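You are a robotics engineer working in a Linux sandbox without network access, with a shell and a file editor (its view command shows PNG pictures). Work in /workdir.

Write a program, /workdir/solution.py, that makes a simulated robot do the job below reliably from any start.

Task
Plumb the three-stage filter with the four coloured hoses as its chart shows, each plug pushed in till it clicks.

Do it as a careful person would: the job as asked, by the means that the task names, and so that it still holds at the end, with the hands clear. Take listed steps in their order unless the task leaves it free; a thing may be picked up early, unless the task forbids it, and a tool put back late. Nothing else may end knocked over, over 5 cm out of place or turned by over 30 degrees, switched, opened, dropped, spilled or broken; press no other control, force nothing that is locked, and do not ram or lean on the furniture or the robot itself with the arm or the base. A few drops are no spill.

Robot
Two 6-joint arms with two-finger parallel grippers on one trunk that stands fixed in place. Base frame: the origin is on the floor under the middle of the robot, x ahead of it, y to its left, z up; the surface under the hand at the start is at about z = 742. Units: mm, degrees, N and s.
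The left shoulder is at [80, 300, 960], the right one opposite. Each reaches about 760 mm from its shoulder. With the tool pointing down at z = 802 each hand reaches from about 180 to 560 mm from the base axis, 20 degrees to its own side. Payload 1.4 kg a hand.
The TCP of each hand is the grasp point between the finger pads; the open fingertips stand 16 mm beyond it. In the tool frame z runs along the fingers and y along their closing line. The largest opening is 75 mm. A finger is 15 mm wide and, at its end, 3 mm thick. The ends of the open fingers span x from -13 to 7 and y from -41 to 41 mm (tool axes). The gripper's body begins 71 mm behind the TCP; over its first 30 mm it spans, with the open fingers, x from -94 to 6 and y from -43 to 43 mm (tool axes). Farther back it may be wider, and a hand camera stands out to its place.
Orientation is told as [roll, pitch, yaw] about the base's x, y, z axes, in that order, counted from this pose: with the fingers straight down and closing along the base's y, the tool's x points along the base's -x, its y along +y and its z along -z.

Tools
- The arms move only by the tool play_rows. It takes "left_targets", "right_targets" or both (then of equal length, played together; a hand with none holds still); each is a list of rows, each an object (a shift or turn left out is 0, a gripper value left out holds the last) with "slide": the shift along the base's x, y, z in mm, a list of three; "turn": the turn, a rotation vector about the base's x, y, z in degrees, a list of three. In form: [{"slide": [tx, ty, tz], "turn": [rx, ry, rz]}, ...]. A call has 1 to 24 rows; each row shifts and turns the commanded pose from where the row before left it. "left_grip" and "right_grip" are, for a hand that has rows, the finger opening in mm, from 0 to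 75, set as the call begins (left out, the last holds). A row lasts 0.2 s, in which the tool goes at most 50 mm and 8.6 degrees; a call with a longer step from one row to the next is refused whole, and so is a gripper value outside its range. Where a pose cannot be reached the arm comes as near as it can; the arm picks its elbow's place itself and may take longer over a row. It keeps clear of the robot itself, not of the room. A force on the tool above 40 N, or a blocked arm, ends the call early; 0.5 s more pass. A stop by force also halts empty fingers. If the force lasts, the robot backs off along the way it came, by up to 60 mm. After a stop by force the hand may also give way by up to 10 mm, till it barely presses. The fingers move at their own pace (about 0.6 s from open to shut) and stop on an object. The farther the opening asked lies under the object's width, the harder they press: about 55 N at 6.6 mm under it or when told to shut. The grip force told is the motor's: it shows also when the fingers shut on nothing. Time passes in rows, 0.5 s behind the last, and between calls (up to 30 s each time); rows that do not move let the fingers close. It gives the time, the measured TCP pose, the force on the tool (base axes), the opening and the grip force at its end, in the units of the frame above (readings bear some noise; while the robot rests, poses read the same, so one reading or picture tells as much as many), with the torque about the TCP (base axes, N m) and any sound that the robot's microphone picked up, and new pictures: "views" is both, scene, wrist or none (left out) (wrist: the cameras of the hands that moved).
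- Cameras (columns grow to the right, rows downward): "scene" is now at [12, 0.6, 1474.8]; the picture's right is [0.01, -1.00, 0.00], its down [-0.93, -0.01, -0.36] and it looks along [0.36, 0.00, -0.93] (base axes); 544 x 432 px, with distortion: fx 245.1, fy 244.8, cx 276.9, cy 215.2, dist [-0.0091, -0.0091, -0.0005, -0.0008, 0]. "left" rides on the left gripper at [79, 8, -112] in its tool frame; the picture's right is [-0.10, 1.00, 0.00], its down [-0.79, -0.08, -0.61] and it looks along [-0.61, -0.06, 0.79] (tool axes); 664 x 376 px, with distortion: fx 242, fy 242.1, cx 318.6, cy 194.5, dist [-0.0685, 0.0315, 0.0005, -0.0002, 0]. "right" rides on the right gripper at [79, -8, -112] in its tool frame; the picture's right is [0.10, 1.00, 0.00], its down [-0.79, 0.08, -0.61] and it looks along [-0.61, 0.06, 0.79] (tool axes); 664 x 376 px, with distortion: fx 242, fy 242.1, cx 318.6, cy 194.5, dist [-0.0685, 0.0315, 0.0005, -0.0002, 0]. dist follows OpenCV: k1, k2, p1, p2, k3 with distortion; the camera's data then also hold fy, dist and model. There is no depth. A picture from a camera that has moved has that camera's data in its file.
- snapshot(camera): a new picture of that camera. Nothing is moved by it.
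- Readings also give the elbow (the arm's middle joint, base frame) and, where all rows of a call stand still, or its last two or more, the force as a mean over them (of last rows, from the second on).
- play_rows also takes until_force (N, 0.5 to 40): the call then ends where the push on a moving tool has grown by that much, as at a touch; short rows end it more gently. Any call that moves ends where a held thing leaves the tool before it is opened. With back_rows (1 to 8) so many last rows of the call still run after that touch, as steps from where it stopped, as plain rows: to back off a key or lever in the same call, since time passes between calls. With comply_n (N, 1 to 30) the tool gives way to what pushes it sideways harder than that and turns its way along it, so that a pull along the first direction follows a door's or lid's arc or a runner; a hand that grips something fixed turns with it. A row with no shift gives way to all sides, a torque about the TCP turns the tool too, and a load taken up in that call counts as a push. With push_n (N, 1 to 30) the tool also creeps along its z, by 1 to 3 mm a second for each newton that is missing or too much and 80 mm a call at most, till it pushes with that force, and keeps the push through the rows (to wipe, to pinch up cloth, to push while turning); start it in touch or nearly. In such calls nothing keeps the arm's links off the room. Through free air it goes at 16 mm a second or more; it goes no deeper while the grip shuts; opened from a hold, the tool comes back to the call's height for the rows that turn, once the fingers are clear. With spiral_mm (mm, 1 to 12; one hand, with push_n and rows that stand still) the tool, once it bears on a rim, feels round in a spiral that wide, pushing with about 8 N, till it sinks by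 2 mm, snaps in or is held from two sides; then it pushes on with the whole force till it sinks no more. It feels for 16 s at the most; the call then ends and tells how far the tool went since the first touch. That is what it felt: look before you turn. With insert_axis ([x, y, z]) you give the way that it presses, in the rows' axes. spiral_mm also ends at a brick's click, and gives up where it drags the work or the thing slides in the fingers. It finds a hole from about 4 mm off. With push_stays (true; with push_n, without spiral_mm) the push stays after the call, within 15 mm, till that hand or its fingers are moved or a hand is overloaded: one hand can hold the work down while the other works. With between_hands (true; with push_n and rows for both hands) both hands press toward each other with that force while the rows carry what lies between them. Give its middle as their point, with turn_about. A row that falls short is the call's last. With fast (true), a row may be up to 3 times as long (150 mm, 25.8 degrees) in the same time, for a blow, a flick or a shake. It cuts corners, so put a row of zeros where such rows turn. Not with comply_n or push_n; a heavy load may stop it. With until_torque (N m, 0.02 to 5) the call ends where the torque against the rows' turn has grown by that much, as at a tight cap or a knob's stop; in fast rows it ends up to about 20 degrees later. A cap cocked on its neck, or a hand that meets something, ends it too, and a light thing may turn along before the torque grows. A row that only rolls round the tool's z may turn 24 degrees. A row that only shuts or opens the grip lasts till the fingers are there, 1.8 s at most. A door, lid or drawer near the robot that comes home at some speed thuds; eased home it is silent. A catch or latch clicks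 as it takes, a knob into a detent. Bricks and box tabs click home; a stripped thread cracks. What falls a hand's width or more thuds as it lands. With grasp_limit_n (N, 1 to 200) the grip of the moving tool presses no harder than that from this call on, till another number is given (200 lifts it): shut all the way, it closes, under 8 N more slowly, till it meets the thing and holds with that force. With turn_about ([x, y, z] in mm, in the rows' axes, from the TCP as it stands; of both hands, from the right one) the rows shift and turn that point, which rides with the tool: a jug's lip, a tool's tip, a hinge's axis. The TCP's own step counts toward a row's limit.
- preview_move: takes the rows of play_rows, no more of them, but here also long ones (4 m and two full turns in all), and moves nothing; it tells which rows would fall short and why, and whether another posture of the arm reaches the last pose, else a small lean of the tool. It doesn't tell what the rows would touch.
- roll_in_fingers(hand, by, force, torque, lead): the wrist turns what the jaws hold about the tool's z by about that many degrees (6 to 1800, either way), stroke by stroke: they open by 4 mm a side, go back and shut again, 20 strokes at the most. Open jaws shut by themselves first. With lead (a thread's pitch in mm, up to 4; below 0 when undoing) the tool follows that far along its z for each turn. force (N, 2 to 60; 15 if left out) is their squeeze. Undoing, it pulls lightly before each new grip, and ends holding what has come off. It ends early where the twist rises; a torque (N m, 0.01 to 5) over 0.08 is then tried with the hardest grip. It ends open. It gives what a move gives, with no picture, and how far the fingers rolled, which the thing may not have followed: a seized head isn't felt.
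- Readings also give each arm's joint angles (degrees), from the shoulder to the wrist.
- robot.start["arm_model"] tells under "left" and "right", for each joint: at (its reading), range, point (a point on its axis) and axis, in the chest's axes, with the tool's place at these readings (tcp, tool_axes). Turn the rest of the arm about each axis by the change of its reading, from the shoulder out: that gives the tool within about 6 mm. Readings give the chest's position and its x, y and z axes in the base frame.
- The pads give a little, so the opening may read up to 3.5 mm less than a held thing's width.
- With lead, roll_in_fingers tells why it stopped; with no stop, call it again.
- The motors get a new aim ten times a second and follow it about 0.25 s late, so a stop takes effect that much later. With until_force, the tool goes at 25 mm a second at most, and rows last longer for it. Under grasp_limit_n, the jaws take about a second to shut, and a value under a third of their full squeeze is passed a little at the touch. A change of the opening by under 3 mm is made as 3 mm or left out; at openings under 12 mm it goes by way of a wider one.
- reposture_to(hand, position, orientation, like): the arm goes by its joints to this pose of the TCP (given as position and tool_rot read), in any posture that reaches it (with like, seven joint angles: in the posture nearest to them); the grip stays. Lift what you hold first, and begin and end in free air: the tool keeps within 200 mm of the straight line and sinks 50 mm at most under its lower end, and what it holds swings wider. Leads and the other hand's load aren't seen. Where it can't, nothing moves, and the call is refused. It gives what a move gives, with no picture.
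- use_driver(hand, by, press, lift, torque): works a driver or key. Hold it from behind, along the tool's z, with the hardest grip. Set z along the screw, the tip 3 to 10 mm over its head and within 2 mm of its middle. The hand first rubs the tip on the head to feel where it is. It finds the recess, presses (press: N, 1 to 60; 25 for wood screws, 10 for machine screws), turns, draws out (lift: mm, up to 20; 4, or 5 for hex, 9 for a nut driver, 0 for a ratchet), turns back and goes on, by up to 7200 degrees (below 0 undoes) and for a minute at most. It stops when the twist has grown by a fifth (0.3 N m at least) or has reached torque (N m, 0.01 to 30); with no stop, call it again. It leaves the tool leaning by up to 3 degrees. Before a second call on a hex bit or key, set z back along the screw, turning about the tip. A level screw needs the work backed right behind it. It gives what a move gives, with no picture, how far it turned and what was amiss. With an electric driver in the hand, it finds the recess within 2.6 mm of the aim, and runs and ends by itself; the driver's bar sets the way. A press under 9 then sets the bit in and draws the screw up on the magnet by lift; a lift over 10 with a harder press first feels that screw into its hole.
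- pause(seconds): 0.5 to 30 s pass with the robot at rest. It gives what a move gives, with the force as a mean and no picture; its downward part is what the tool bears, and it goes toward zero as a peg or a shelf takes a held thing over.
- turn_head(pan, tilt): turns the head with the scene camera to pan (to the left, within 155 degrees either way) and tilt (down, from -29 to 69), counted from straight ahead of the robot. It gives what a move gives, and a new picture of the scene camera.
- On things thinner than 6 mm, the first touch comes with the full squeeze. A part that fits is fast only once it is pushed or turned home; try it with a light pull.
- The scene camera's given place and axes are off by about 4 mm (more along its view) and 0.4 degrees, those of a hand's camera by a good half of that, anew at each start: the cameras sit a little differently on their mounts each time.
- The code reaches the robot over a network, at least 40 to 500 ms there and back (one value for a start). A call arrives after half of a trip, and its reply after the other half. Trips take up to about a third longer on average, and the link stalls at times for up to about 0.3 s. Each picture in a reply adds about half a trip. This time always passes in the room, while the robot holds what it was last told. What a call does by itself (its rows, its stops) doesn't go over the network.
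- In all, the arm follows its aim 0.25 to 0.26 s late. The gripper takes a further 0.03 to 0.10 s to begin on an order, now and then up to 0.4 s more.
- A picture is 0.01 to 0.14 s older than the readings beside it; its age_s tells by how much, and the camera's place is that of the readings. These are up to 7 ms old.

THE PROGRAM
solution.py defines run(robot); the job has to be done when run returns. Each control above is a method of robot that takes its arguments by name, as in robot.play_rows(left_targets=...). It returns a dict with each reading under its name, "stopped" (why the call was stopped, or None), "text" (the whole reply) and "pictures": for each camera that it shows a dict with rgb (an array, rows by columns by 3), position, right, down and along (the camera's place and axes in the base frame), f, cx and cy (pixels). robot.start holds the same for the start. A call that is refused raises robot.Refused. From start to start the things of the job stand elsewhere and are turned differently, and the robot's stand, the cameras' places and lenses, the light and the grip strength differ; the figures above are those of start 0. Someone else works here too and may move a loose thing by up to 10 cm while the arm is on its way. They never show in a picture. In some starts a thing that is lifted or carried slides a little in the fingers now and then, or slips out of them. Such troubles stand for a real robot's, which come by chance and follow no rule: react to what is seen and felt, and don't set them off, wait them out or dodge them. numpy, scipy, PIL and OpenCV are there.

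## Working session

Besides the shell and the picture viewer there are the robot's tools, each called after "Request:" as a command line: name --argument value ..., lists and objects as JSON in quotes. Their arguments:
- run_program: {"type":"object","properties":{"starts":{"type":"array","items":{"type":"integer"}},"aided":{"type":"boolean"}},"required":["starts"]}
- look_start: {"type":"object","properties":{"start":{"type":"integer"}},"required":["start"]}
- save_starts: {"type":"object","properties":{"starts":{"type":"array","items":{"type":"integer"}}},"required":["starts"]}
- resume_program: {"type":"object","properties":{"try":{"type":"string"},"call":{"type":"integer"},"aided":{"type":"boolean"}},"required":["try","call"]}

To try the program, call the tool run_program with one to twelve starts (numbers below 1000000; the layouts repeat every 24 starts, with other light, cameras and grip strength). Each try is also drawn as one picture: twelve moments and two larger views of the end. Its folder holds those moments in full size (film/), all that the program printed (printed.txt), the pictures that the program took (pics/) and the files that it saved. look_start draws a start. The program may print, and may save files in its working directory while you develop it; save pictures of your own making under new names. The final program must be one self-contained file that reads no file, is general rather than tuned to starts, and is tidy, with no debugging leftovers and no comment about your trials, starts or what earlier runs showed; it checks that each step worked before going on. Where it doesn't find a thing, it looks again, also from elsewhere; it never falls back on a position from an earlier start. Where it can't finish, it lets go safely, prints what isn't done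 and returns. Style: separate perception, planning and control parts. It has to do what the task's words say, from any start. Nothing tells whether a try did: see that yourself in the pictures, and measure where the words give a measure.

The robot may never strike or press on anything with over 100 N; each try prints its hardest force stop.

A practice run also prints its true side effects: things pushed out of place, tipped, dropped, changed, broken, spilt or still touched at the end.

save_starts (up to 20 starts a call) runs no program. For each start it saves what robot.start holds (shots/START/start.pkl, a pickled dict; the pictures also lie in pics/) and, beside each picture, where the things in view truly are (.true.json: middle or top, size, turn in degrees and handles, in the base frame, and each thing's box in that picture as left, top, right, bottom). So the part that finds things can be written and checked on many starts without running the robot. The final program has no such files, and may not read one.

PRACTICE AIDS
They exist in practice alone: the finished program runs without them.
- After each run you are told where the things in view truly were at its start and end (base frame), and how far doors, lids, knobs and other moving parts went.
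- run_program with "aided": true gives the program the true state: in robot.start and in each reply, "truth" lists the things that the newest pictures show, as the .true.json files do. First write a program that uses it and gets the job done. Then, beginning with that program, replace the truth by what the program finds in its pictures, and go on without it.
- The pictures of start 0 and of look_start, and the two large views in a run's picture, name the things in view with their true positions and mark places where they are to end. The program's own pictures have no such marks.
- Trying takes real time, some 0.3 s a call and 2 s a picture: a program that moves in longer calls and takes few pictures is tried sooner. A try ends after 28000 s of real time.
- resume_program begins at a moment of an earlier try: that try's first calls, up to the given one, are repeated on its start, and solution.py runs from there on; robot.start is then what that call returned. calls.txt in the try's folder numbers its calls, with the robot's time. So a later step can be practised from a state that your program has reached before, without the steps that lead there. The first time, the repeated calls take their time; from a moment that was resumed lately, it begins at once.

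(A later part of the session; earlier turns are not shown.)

Request:
run_program --starts '[4800,4802,4804,4806,4808,4810,4812,4814,4817,4819,4821,4823]'

```text
start 4800: the program ran to its end; ended at 705 s after 417 calls; force stops 0; side effects: none; picture: runs/030_start4800/film.png
truly, at the start (base frame, mm): red hose middle [234.0, 62.0, 746.0]; red hose plug middle [328.0, 98.0, 749.0], turned 94.0 degrees; red hose plug middle [332.0, 38.0, 749.0], turned 94.0 degrees; yellow hose middle [274.0, 296.0, 748.0]; yellow hose plug middle [365.0, 332.0, 749.0], turned 95.0 degrees; yellow hose plug middle [370.0, 301.0, 750.0], turned 110.0 degrees; green hose middle [276.0, -59.0, 746.0]; green hose plug middle [372.0, -89.0, 749.0], turned 55.0 degrees; green hose plug middle [338.0, -138.0, 749.0], turned 55.0 degrees; blue hose middle [253.0, 236.0, 748.0]; blue hose plug middle [351.0, 223.0, 750.0], turned 65.0 degrees; blue hose plug middle [334.0, 176.0, 749.0], turned 70.0 degrees; knurled nut middle [375.0, -405.0, 890.0], turned -90.0 degrees; spray guard middle [375.0, -405.0, 872.0], turned -90.0 degrees; black disc middle [375.0, -405.0, 868.0], turned -90.0 degrees; scaled disc middle [315.0, -275.0, 750.0], turned -90.0 degrees
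truly, at the end (base frame, mm): red hose middle [321.0, 268.0, 858.0]; red hose plug middle [416.0, 300.0, 869.0], turned 89.0 degrees; red hose plug middle [416.0, 237.0, 869.0], turned 90.0 degrees; yellow hose middle [320.0, 162.0, 865.0]; yellow hose plug middle [416.0, 132.0, 869.0], turned -90.0 degrees; yellow hose plug middle [416.0, 193.0, 869.0], turned -90.0 degrees; green hose middle [320.0, 57.0, 860.0]; green hose plug middle [415.0, 88.0, 870.0], turned 90.0 degrees; green hose plug middle [416.0, 27.0, 869.0], turned 90.0 degrees; blue hose middle [321.0, -50.0, 854.0]; blue hose plug middle [416.0, -17.0, 869.0], turned 91.0 degrees; blue hose plug middle [416.0, -80.0, 869.0], turned 91.0 degrees; knurled nut middle [375.0, -405.0, 890.0], turned -90.0 degrees; spray guard middle [375.0, -405.0, 872.0], turned -90.0 degrees; black disc middle [375.0, -405.0, 868.0], turned -90.0 degrees; scrap tray middle [285.0, -550.0, 756.0], turned -90.0 degrees
Trying again: a finger came down on something.

start 4802: the program ran to its end; ended at 743 s after 379 calls; force stops 0; side effects: none; picture: runs/030_start4802/film.png
truly, at the start (base frame, mm): red hose middle [320.0, -53.0, 746.0]; red hose plug middle [415.0, -21.0, 749.0], turned 92.0 degrees; red hose plug middle [417.0, -81.0, 749.0], turned 92.0 degrees; yellow hose middle [291.0, 185.0, 746.0]; yellow hose plug middle [390.0, 205.0, 749.0], turned 84.0 degrees; yellow hose plug middle [384.0, 145.0, 749.0], turned 84.0 degrees; green hose middle [236.0, -143.0, 746.0]; green hose plug middle [335.0, -125.0, 749.0], turned 83.0 degrees; green hose plug middle [328.0, -184.0, 749.0], turned 83.0 degrees; blue hose middle [264.0, 43.0, 746.0]; blue hose plug middle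 [361.0, 73.0, 749.0], turned 90.0 degrees; blue hose plug middle [361.0, 13.0, 749.0], turned 90.0 degrees; scaled disc middle [365.0, -375.0, 750.0], turned -90.0 degrees; knurled nut middle [425.0, -505.0, 890.0], turned -90.0 degrees; spray guard middle [425.0, -505.0, 872.0], turned -90.0 degrees; black disc middle [425.0, -505.0, 868.0], turned -90.0 degrees
truly, at the end (base frame, mm): red hose middle [371.0, 168.0, 859.0]; red hose plug middle [466.0, 200.0, 870.0], turned 90.0 degrees; red hose plug middle [466.0, 137.0, 869.0], turned 90.0 degrees; yellow hose middle [370.0, 62.0, 860.0]; yellow hose plug middle [466.0, 93.0, 870.0], turned 90.0 degrees; yellow hose plug middle [466.0, 32.0, 870.0], turned 90.0 degrees; green hose middle [370.0, -43.0, 859.0]; green hose plug middle [466.0, -12.0, 870.0], turned 91.0 degrees; green hose plug middle [466.0, -73.0, 869.0], turned 91.0 degrees; blue hose middle [371.0, -148.0, 858.0]; blue hose plug middle [466.0, -117.0, 869.0], turned 90.0 degrees; blue hose plug middle [466.0, -180.0, 869.0], turned 91.0 degrees; knurled nut middle [425.0, -505.0, 890.0], turned -90.0 degrees; spray guard middle [425.0, -505.0, 872.0], turned -90.0 degrees; black disc middle [425.0, -505.0, 868.0], turned -90.0 degrees; scrap tray middle [335.0, -650.0, 756.0], turned -90.0 degrees

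start 4804: the program ran to its end; ended at 731 s after 442 calls; force stops 0; side effects: none; picture: runs/030_start4804/film.png
truly, at the start (base frame, mm): red hose middle [316.0, -59.0, 746.0]; red hose plug middle [410.0, -22.0, 749.0], turned 95.0 degrees; red hose plug middle [414.0, -82.0, 749.0], turned 95.0 degrees; yellow hose middle [248.0, 174.0, 746.0]; yellow hose plug middle [343.0, 210.0, 749.0], turned 93.0 degrees; yellow hose plug middle [346.0, 150.0, 749.0], turned 93.0 degrees; green hose middle [312.0, -261.0, 746.0]; green hose plug middle [375.0, -182.0, 749.0], turned 124.0 degrees; green hose plug middle [409.0, -232.0, 749.0], turned 124.0 degrees; blue hose middle [261.0, 37.0, 746.0]; blue hose plug middle [352.0, 80.0, 749.0], turned 98.0 degrees; blue hose plug middle [360.0, 21.0, 749.0], turned 98.0 degrees; scaled disc middle [365.0, -375.0, 750.0], turned -90.0 degrees; knurled nut middle [425.0, -505.0, 890.0], turned -90.0 degrees; spray guard middle [425.0, -505.0, 872.0], turned -90.0 degrees; black disc middle [425.0, -505.0, 868.0], turned -90.0 degrees
truly, at the end (base frame, mm): red hose middle [370.0, 168.0, 860.0]; red hose plug middle [466.0, 200.0, 870.0], turned 90.0 degrees; red hose plug middle [466.0, 137.0, 869.0], turned 90.0 degrees; yellow hose middle [370.0, 62.0, 859.0]; yellow hose plug middle [466.0, 93.0, 870.0], turned 90.0 degrees; yellow hose plug middle [466.0, 32.0, 870.0], turned 90.0 degrees; green hose middle [371.0, -43.0, 857.0]; green hose plug middle [466.0, -12.0, 869.0], turned 90.0 degrees; green hose plug middle [466.0, -73.0, 869.0], turned 90.0 degrees; blue hose middle [371.0, -148.0, 857.0]; blue hose plug middle [466.0, -117.0, 869.0], turned 90.0 degrees; blue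 hose plug middle [466.0, -180.0, 869.0], turned 90.0 degrees; knurled nut middle [425.0, -505.0, 890.0], turned -90.0 degrees; spray guard middle [425.0, -505.0, 872.0], turned -90.0 degrees; black disc middle [425.0, -505.0, 868.0], turned -90.0 degrees; scrap tray middle [335.0, -650.0, 756.0], turned -90.0 degrees

start 4806: the program ran to its end; ended at 615 s after 381 calls; force stops 0; side effects: none; picture: runs/030_start4806/film.png
truly, at the start (base frame, mm): red hose middle [265.0, -3.0, 746.0]; red hose plug middle [366.0, 4.0, 749.0], turned 76.0 degrees; red hose plug middle [352.0, -55.0, 749.0], turned 77.0 degrees; yellow hose middle [254.0, 181.0, 747.0]; yellow hose plug middle [340.0, 228.0, 751.0], turned -45.0 degrees; yellow hose plug middle [317.0, 255.0, 751.0], turned -57.0 degrees; green hose middle [312.0, -156.0, 746.0]; green hose plug middle [409.0, -127.0, 749.0], turned 89.0 degrees; green hose plug middle [409.0, -187.0, 749.0], turned 89.0 degrees; blue hose middle [310.0, 107.0, 746.0]; blue hose plug middle [407.0, 103.0, 749.0], turned 71.0 degrees; blue hose plug middle [400.0, 66.0, 749.0], turned 81.0 degrees; scaled disc middle [365.0, -375.0, 750.0], turned -90.0 degrees; knurled nut middle [425.0, -505.0, 890.0], turned -90.0 degrees; spray guard middle [425.0, -505.0, 872.0], turned -90.0 degrees; black disc middle [425.0, -505.0, 868.0], turned -90.0 degrees
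truly, at the end (base frame, mm): red hose middle [370.0, 168.0, 859.0]; red hose plug middle [465.0, 200.0, 870.0], turned 89.0 degrees; red hose plug middle [466.0, 137.0, 869.0], turned 90.0 degrees; yellow hose middle [370.0, 62.0, 867.0]; yellow hose plug middle [466.0, 32.0, 869.0], turned -90.0 degrees; yellow hose plug middle [466.0, 93.0, 870.0], turned -89.0 degrees; green hose middle [370.0, -42.0, 859.0]; green hose plug middle [466.0, -12.0, 870.0], turned 90.0 degrees; green hose plug middle [466.0, -73.0, 869.0], turned 90.0 degrees; blue hose middle [371.0, -149.0, 858.0]; blue hose plug middle [466.0, -117.0, 869.0], turned 90.0 degrees; blue hose plug middle [466.0, -180.0, 869.0], turned 91.0 degrees; knurled nut middle [425.0, -505.0, 890.0], turned -90.0 degrees; spray guard middle [425.0, -505.0, 872.0], turned -90.0 degrees; black disc middle [425.0, -505.0, 868.0], turned -90.0 degrees; scrap tray middle [335.0, -650.0, 756.0], turned -90.0 degrees

start 4808: the program ran to its end; ended at 674 s after 426 calls; force stops 0; side effects: none; picture: runs/030_start4808/film.png
truly, at the start (base frame, mm): red hose middle [297.0, 32.0, 748.0]; red hose plug middle [374.0, -28.0, 750.0], turned 36.0 degrees; red hose plug middle [347.0, -52.0, 749.0], turned 47.0 degrees; yellow hose middle [268.0, 230.0, 746.0]; yellow hose plug middle [369.0, 224.0, 749.0], turned 69.0 degrees; yellow hose plug middle [348.0, 168.0, 749.0], turned 69.0 degrees; green hose middle [312.0, -160.0, 746.0]; green hose plug middle [410.0, -188.0, 749.0], turned 57.0 degrees; green hose plug middle [377.0, -238.0, 749.0], turned 57.0 degrees; blue hose middle [326.0, 80.0, 748.0]; blue hose plug middle [419.0, 103.0, 749.0], turned 89.0 degrees;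 blue hose plug middle [422.0, 84.0, 750.0], turned 107.0 degrees; scaled disc middle [365.0, -375.0, 750.0], turned -90.0 degrees; knurled nut middle [425.0, -505.0, 890.0], turned -90.0 degrees; spray guard middle [425.0, -505.0, 872.0], turned -90.0 degrees; black disc middle [425.0, -505.0, 868.0], turned -90.0 degrees
truly, at the end (base frame, mm): red hose middle [370.0, 168.0, 859.0]; red hose plug middle [465.0, 200.0, 870.0], turned 89.0 degrees; red hose plug middle [466.0, 137.0, 870.0], turned 90.0 degrees; yellow hose middle [370.0, 61.0, 860.0]; yellow hose plug middle [466.0, 93.0, 870.0], turned 91.0 degrees; yellow hose plug middle [466.0, 32.0, 869.0], turned 90.0 degrees; green hose middle [371.0, -43.0, 858.0]; green hose plug middle [466.0, -12.0, 869.0], turned 90.0 degrees; green hose plug middle [466.0, -73.0, 869.0], turned 90.0 degrees; blue hose middle [371.0, -148.0, 855.0]; blue hose plug middle [466.0, -117.0, 869.0], turned 90.0 degrees; blue hose plug middle [466.0, -180.0, 869.0], turned 90.0 degrees; knurled nut middle [425.0, -505.0, 890.0], turned -90.0 degrees; spray guard middle [425.0, -505.0, 872.0], turned -90.0 degrees; black disc middle [425.0, -505.0, 868.0], turned -90.0 degrees; scaled disc middle [365.0, -375.0, 750.0], turned -90.0 degrees

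start 4810: the program ran to its end; ended at 671 s after 364 calls; force stops 1, the hardest at 40 N; side effects: none; picture: runs/030_start4810/film.png
truly, at the start (base frame, mm): red hose middle [267.0, -44.0, 746.0]; red hose plug middle [368.0, -30.0, 749.0], turned 81.0 degrees; red hose plug middle [356.0, -89.0, 749.0], turned 81.0 degrees; yellow hose middle [289.0, 161.0, 746.0]; yellow hose plug middle [379.0, 207.0, 749.0], turned 99.0 degrees; yellow hose plug middle [389.0, 148.0, 749.0], turned 99.0 degrees; green hose middle [262.0, -186.0, 746.0]; green hose plug middle [356.0, -149.0, 749.0], turned 94.0 degrees; green hose plug middle [361.0, -208.0, 749.0], turned 94.0 degrees; blue hose middle [267.0, 36.0, 746.0]; blue hose plug middle [362.0, 69.0, 749.0], turned 91.0 degrees; blue hose plug middle [366.0, 9.0, 749.0], turned 91.0 degrees; scaled disc middle [365.0, -375.0, 750.0], turned -90.0 degrees; knurled nut middle [425.0, -505.0, 890.0], turned -90.0 degrees; spray guard middle [425.0, -505.0, 872.0], turned -90.0 degrees; black disc middle [425.0, -505.0, 868.0], turned -90.0 degrees
truly, at the end (base frame, mm): red hose middle [370.0, 169.0, 860.0]; red hose plug middle [466.0, 200.0, 870.0], turned 89.0 degrees; red hose plug middle [466.0, 137.0, 870.0], turned 90.0 degrees; yellow hose middle [370.0, 62.0, 859.0]; yellow hose plug middle [466.0, 93.0, 870.0], turned 90.0 degrees; yellow hose plug middle [466.0, 32.0, 869.0], turned 90.0 degrees; green hose middle [370.0, -43.0, 859.0]; green hose plug middle [466.0, -12.0, 870.0], turned 90.0 degrees; green hose plug middle [466.0, -73.0, 869.0], turned 90.0 degrees; blue hose middle [370.0, -148.0, 858.0]; blue hose plug middle [466.0, -117.0, 870.0], turned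 90.0 degrees; blue hose plug middle [466.0, -180.0, 869.0], turned 90.0 degrees; knurled nut middle [425.0, -505.0, 890.0], turned -90.0 degrees; spray guard middle [425.0, -505.0, 872.0], turned -90.0 degrees; black disc middle [425.0, -505.0, 868.0], turned -90.0 degrees; scrap tray middle [335.0, -650.0, 756.0], turned -90.0 degrees

start 4812: the program ran to its end; ended at 722 s after 377 calls; force stops 0; side effects: none; picture: runs/030_start4812/film.png
truly, at the start (base frame, mm): red hose middle [326.0, 20.0, 746.0]; red hose plug middle [415.0, 65.0, 749.0], turned 101.0 degrees; red hose plug middle [426.0, 14.0, 749.0], turned 104.0 degrees; yellow hose middle [288.0, 325.0, 746.0]; yellow hose plug middle [387.0, 345.0, 749.0], turned 84.0 degrees; yellow hose plug middle [381.0, 286.0, 749.0], turned 84.0 degrees; green hose middle [285.0, 2.0, 748.0]; green hose plug middle [369.0, -46.0, 750.0], turned 44.0 degrees; green hose plug middle [351.0, -71.0, 749.0], turned 57.0 degrees; blue hose middle [267.0, 191.0, 746.0]; blue hose plug middle [368.0, 202.0, 749.0], turned 79.0 degrees; blue hose plug middle [356.0, 143.0, 749.0], turned 79.0 degrees; knurled nut middle [425.0, -405.0, 890.0], turned -90.0 degrees; spray guard middle [425.0, -405.0, 872.0], turned -90.0 degrees; black disc middle [425.0, -405.0, 868.0], turned -90.0 degrees; scaled disc middle [365.0, -275.0, 750.0], turned -90.0 degrees
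truly, at the end (base frame, mm): red hose middle [370.0, 268.0, 860.0]; red hose plug middle [466.0, 300.0, 870.0], turned 90.0 degrees; red hose plug middle [466.0, 237.0, 870.0], turned 90.0 degrees; yellow hose middle [370.0, 161.0, 860.0]; yellow hose plug middle [466.0, 193.0, 870.0], turned 91.0 degrees; yellow hose plug middle [466.0, 132.0, 870.0], turned 90.0 degrees; green hose middle [370.0, 58.0, 859.0]; green hose plug middle [466.0, 88.0, 870.0], turned 90.0 degrees; green hose plug middle [466.0, 27.0, 870.0], turned 90.0 degrees; blue hose middle [370.0, -48.0, 859.0]; blue hose plug middle [466.0, -17.0, 870.0], turned 90.0 degrees; blue hose plug middle [466.0, -80.0, 870.0], turned 90.0 degrees; knurled nut middle [425.0, -405.0, 890.0], turned -90.0 degrees; spray guard middle [425.0, -405.0, 872.0], turned -90.0 degrees; black disc middle [425.0, -405.0, 868.0], turned -90.0 degrees; scrap tray middle [335.0, -550.0, 756.0], turned -90.0 degrees

start 4814: the program ran to its end; ended at 553 s after 366 calls; force stops 0; side effects: none; picture: runs/030_start4814/film.png
truly, at the start (base frame, mm): red hose middle [283.0, -50.0, 746.0]; red hose plug middle [371.0, 0.0, 749.0], turned 102.0 degrees; red hose plug middle [384.0, -59.0, 749.0], turned 102.0 degrees; yellow hose middle [304.0, 203.0, 746.0]; yellow hose plug middle [405.0, 201.0, 749.0], turned 71.0 degrees; yellow hose plug middle [386.0, 144.0, 749.0], turned 71.0 degrees; green hose middle [321.0, -158.0, 746.0]; green hose plug middle [418.0, -130.0, 749.0], turned 89.0 degrees; green hose plug middle [417.0, -190.0, 749.0], turned 89.0 degrees; blue hose middle [333.0, 66.0, 746.0]; blue hose plug middle [428.0, 103.0, 749.0], turned 94.0 degrees; blue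 hose plug middle [432.0, 43.0, 749.0], turned 94.0 degrees; scaled disc middle [365.0, -375.0, 750.0], turned -90.0 degrees; knurled nut middle [425.0, -505.0, 890.0], turned -90.0 degrees; spray guard middle [425.0, -505.0, 872.0], turned -90.0 degrees; black disc middle [425.0, -505.0, 868.0], turned -90.0 degrees
truly, at the end (base frame, mm): red hose middle [371.0, 168.0, 860.0]; red hose plug middle [466.0, 200.0, 870.0], turned 90.0 degrees; red hose plug middle [466.0, 137.0, 869.0], turned 90.0 degrees; yellow hose middle [370.0, 62.0, 860.0]; yellow hose plug middle [466.0, 93.0, 870.0], turned 90.0 degrees; yellow hose plug middle [466.0, 32.0, 869.0], turned 90.0 degrees; green hose middle [370.0, -43.0, 859.0]; green hose plug middle [466.0, -12.0, 870.0], turned 91.0 degrees; green hose plug middle [466.0, -73.0, 869.0], turned 90.0 degrees; blue hose middle [371.0, -149.0, 859.0]; blue hose plug middle [466.0, -117.0, 869.0], turned 90.0 degrees; blue hose plug middle [466.0, -180.0, 870.0], turned 91.0 degrees; knurled nut middle [425.0, -505.0, 890.0], turned -90.0 degrees; spray guard middle [425.0, -505.0, 872.0], turned -90.0 degrees; black disc middle [425.0, -505.0, 868.0], turned -90.0 degrees; scrap tray middle [335.0, -650.0, 756.0], turned -90.0 degrees

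start 4817: the program ran to its end; ended at 567 s after 360 calls; force stops 1, the hardest at 40 N; side effects: none; picture: runs/030_start4817/film.png
truly, at the start (base frame, mm): red hose middle [301.0, 72.0, 746.0]; red hose plug middle [402.0, 77.0, 749.0], turned 76.0 degrees; red hose plug middle [387.0, 19.0, 749.0], turned 76.0 degrees; yellow hose middle [294.0, 264.0, 746.0]; yellow hose plug middle [379.0, 318.0, 749.0], turned 105.0 degrees; yellow hose plug middle [395.0, 260.0, 749.0], turned 105.0 degrees; green hose middle [310.0, -57.0, 746.0]; green hose plug middle [409.0, -37.0, 749.0], turned 84.0 degrees; green hose plug middle [403.0, -97.0, 749.0], turned 84.0 degrees; blue hose middle [289.0, 166.0, 746.0]; blue hose plug middle [382.0, 205.0, 749.0], turned 95.0 degrees; blue hose plug middle [388.0, 145.0, 749.0], turned 95.0 degrees; knurled nut middle [425.0, -405.0, 890.0], turned -90.0 degrees; spray guard middle [425.0, -405.0, 872.0], turned -90.0 degrees; black disc middle [425.0, -405.0, 868.0], turned -90.0 degrees; scaled disc middle [365.0, -275.0, 750.0], turned -90.0 degrees
truly, at the end (base frame, mm): red hose middle [371.0, 267.0, 859.0]; red hose plug middle [466.0, 300.0, 870.0], turned 90.0 degrees; red hose plug middle [466.0, 237.0, 869.0], turned 90.0 degrees; yellow hose middle [370.0, 162.0, 860.0]; yellow hose plug middle [466.0, 193.0, 870.0], turned 90.0 degrees; yellow hose plug middle [466.0, 132.0, 870.0], turned 90.0 degrees; green hose middle [370.0, 57.0, 860.0]; green hose plug middle [466.0, 88.0, 870.0], turned 90.0 degrees; green hose plug middle [466.0, 27.0, 869.0], turned 90.0 degrees; blue hose middle [371.0, -48.0, 859.0]; blue hose plug middle [466.0, -17.0, 869.0], turned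 90.0 degrees; blue hose plug middle [466.0, -80.0, 870.0], turned 90.0 degrees; knurled nut middle [425.0, -405.0, 890.0], turned -90.0 degrees; spray guard middle [425.0, -405.0, 872.0], turned -90.0 degrees; black disc middle [425.0, -405.0, 868.0], turned -90.0 degrees; scrap tray middle [335.0, -550.0, 756.0], turned -90.0 degrees

start 4819: the program ran to its end; ended at 715 s after 420 calls; force stops 0; side effects: none; picture: runs/030_start4819/film.png
truly, at the start (base frame, mm): red hose middle [316.0, -149.0, 749.0]; red hose plug middle [398.0, -90.0, 749.0], turned -36.0 degrees; red hose plug middle [347.0, -52.0, 751.0], turned -36.0 degrees; yellow hose middle [259.0, 106.0, 748.0]; yellow hose plug middle [364.0, 108.0, 749.0], turned 73.0 degrees; yellow hose plug middle [333.0, 33.0, 750.0], turned 64.0 degrees; green hose middle [319.0, -243.0, 746.0]; green hose plug middle [416.0, -241.0, 749.0], turned 73.0 degrees; green hose plug middle [411.0, -285.0, 749.0], turned 81.0 degrees; blue hose middle [328.0, 44.0, 746.0]; blue hose plug middle [426.0, 65.0, 749.0], turned 83.0 degrees; blue hose plug middle [422.0, 5.0, 749.0], turned 85.0 degrees; scaled disc middle [365.0, -475.0, 750.0], turned -90.0 degrees; short divider middle [615.0, 413.0, 771.0], turned 0.0 degrees; long divider middle [615.0, 447.0, 771.0], turned 0.0 degrees; short divider middle [615.0, 481.0, 771.0], turned 0.0 degrees
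truly, at the end (base frame, mm): red hose middle [370.0, 69.0, 866.0]; red hose plug middle [466.0, 37.0, 869.0], turned -90.0 degrees; red hose plug middle [466.0, 100.0, 870.0], turned -90.0 degrees; yellow hose middle [370.0, -38.0, 859.0]; yellow hose plug middle [466.0, -7.0, 870.0], turned 90.0 degrees; yellow hose plug middle [466.0, -68.0, 869.0], turned 90.0 degrees; green hose middle [370.0, -143.0, 859.0]; green hose plug middle [466.0, -112.0, 869.0], turned 90.0 degrees; green hose plug middle [466.0, -173.0, 870.0], turned 90.0 degrees; blue hose middle [370.0, -248.0, 859.0]; blue hose plug middle [466.0, -217.0, 869.0], turned 90.0 degrees; blue hose plug middle [466.0, -280.0, 870.0], turned 90.0 degrees; knurled nut middle [425.0, -605.0, 890.0], turned -90.0 degrees; spray guard middle [425.0, -605.0, 872.0], turned -90.0 degrees; black disc middle [425.0, -605.0, 868.0], turned -90.0 degrees; scaled disc middle [365.0, -475.0, 750.0], turned -90.0 degrees

start 4821: the program ran to its end; ended at 653 s after 425 calls; force stops 2, the hardest at 40 N; side effects: none; picture: runs/030_start4821/film.png
truly, at the start (base frame, mm): red hose middle [266.0, -77.0, 746.0]; red hose plug middle [341.0, -10.0, 749.0], turned 114.0 degrees; red hose plug middle [366.0, -65.0, 749.0], turned 114.0 degrees; yellow hose middle [274.0, 225.0, 746.0]; yellow hose plug middle [373.0, 203.0, 749.0], turned 60.0 degrees; yellow hose plug middle [343.0, 151.0, 749.0], turned 60.0 degrees; green hose middle [345.0, -258.0, 746.0]; green hose plug middle [416.0, -186.0, 749.0], turned 118.0 degrees; green hose plug middle [444.0, -239.0, 749.0], turned 118.0 degrees; blue hose middle [308.0, 16.0, 746.0]; blue hose plug middle [378.0, 87.0,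 749.0], turned 121.0 degrees; blue hose plug middle [409.0, 35.0, 749.0], turned 121.0 degrees; scaled disc middle [365.0, -375.0, 750.0], turned -90.0 degrees; knurled nut middle [425.0, -505.0, 890.0], turned -90.0 degrees; spray guard middle [425.0, -505.0, 872.0], turned -90.0 degrees; black disc middle [425.0, -505.0, 868.0], turned -90.0 degrees
truly, at the end (base frame, mm): red hose middle [371.0, 168.0, 860.0]; red hose plug middle [466.0, 200.0, 870.0], turned 90.0 degrees; red hose plug middle [466.0, 137.0, 869.0], turned 90.0 degrees; yellow hose middle [370.0, 61.0, 860.0]; yellow hose plug middle [466.0, 93.0, 870.0], turned 91.0 degrees; yellow hose plug middle [466.0, 32.0, 869.0], turned 90.0 degrees; green hose middle [370.0, -42.0, 859.0]; green hose plug middle [466.0, -12.0, 870.0], turned 89.0 degrees; green hose plug middle [466.0, -73.0, 869.0], turned 90.0 degrees; blue hose middle [371.0, -145.0, 859.0]; blue hose plug middle [466.0, -117.0, 870.0], turned 91.0 degrees; blue hose plug middle [466.0, -180.0, 869.0], turned 90.0 degrees; knurled nut middle [425.0, -505.0, 890.0], turned -90.0 degrees; spray guard middle [425.0, -505.0, 872.0], turned -90.0 degrees; black disc middle [425.0, -505.0, 868.0], turned -90.0 degrees; scaled disc middle [365.0, -375.0, 750.0], turned -90.0 degrees

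start 4823: the program ran to its end; ended at 626 s after 381 calls; force stops 0; side effects: none; picture: runs/030_start4823/film.png
truly, at the start (base frame, mm): red hose middle [329.0, 37.0, 746.0]; red hose plug middle [424.0, 72.0, 749.0], turned 93.0 degrees; red hose plug middle [428.0, 12.0, 749.0], turned 93.0 degrees; yellow hose middle [323.0, 273.0, 746.0]; yellow hose plug middle [398.0, 340.0, 749.0], turned 114.0 degrees; yellow hose plug middle [423.0, 286.0, 749.0], turned 114.0 degrees; green hose middle [279.0, -122.0, 746.0]; green hose plug middle [364.0, -67.0, 749.0], turned 106.0 degrees; green hose plug middle [380.0, -125.0, 749.0], turned 106.0 degrees; blue hose middle [281.0, 143.0, 746.0]; blue hose plug middle [375.0, 181.0, 749.0], turned 94.0 degrees; blue hose plug middle [379.0, 121.0, 749.0], turned 94.0 degrees; knurled nut middle [425.0, -405.0, 890.0], turned -90.0 degrees; spray guard middle [425.0, -405.0, 872.0], turned -90.0 degrees; black disc middle [425.0, -405.0, 868.0], turned -90.0 degrees; scaled disc middle [365.0, -275.0, 750.0], turned -90.0 degrees
truly, at the end (base frame, mm): red hose middle [371.0, 268.0, 858.0]; red hose plug middle [466.0, 300.0, 869.0], turned 89.0 degrees; red hose plug middle [466.0, 237.0, 870.0], turned 90.0 degrees; yellow hose middle [370.0, 162.0, 861.0]; yellow hose plug middle [466.0, 193.0, 870.0], turned 91.0 degrees; yellow hose plug middle [466.0, 132.0, 870.0], turned 90.0 degrees; green hose middle [370.0, 57.0, 860.0]; green hose plug middle [466.0, 88.0, 870.0], turned 91.0 degrees; green hose plug middle [466.0, 27.0, 869.0], turned 90.0 degrees; blue hose middle [370.0, -48.0, 859.0]; blue hose plug middle [466.0, -17.0, 870.0], turned 90.0 degrees; blue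 hose plug middle [466.0, -80.0, 870.0], turned 90.0 degrees; knurled nut middle [425.0, -405.0, 890.0], turned -90.0 degrees; spray guard middle [425.0, -405.0, 872.0], turned -90.0 degrees; black disc middle [425.0, -405.0, 868.0], turned -90.0 degrees; scrap tray middle [335.0, -550.0, 756.0], turned -90.0 degrees
```

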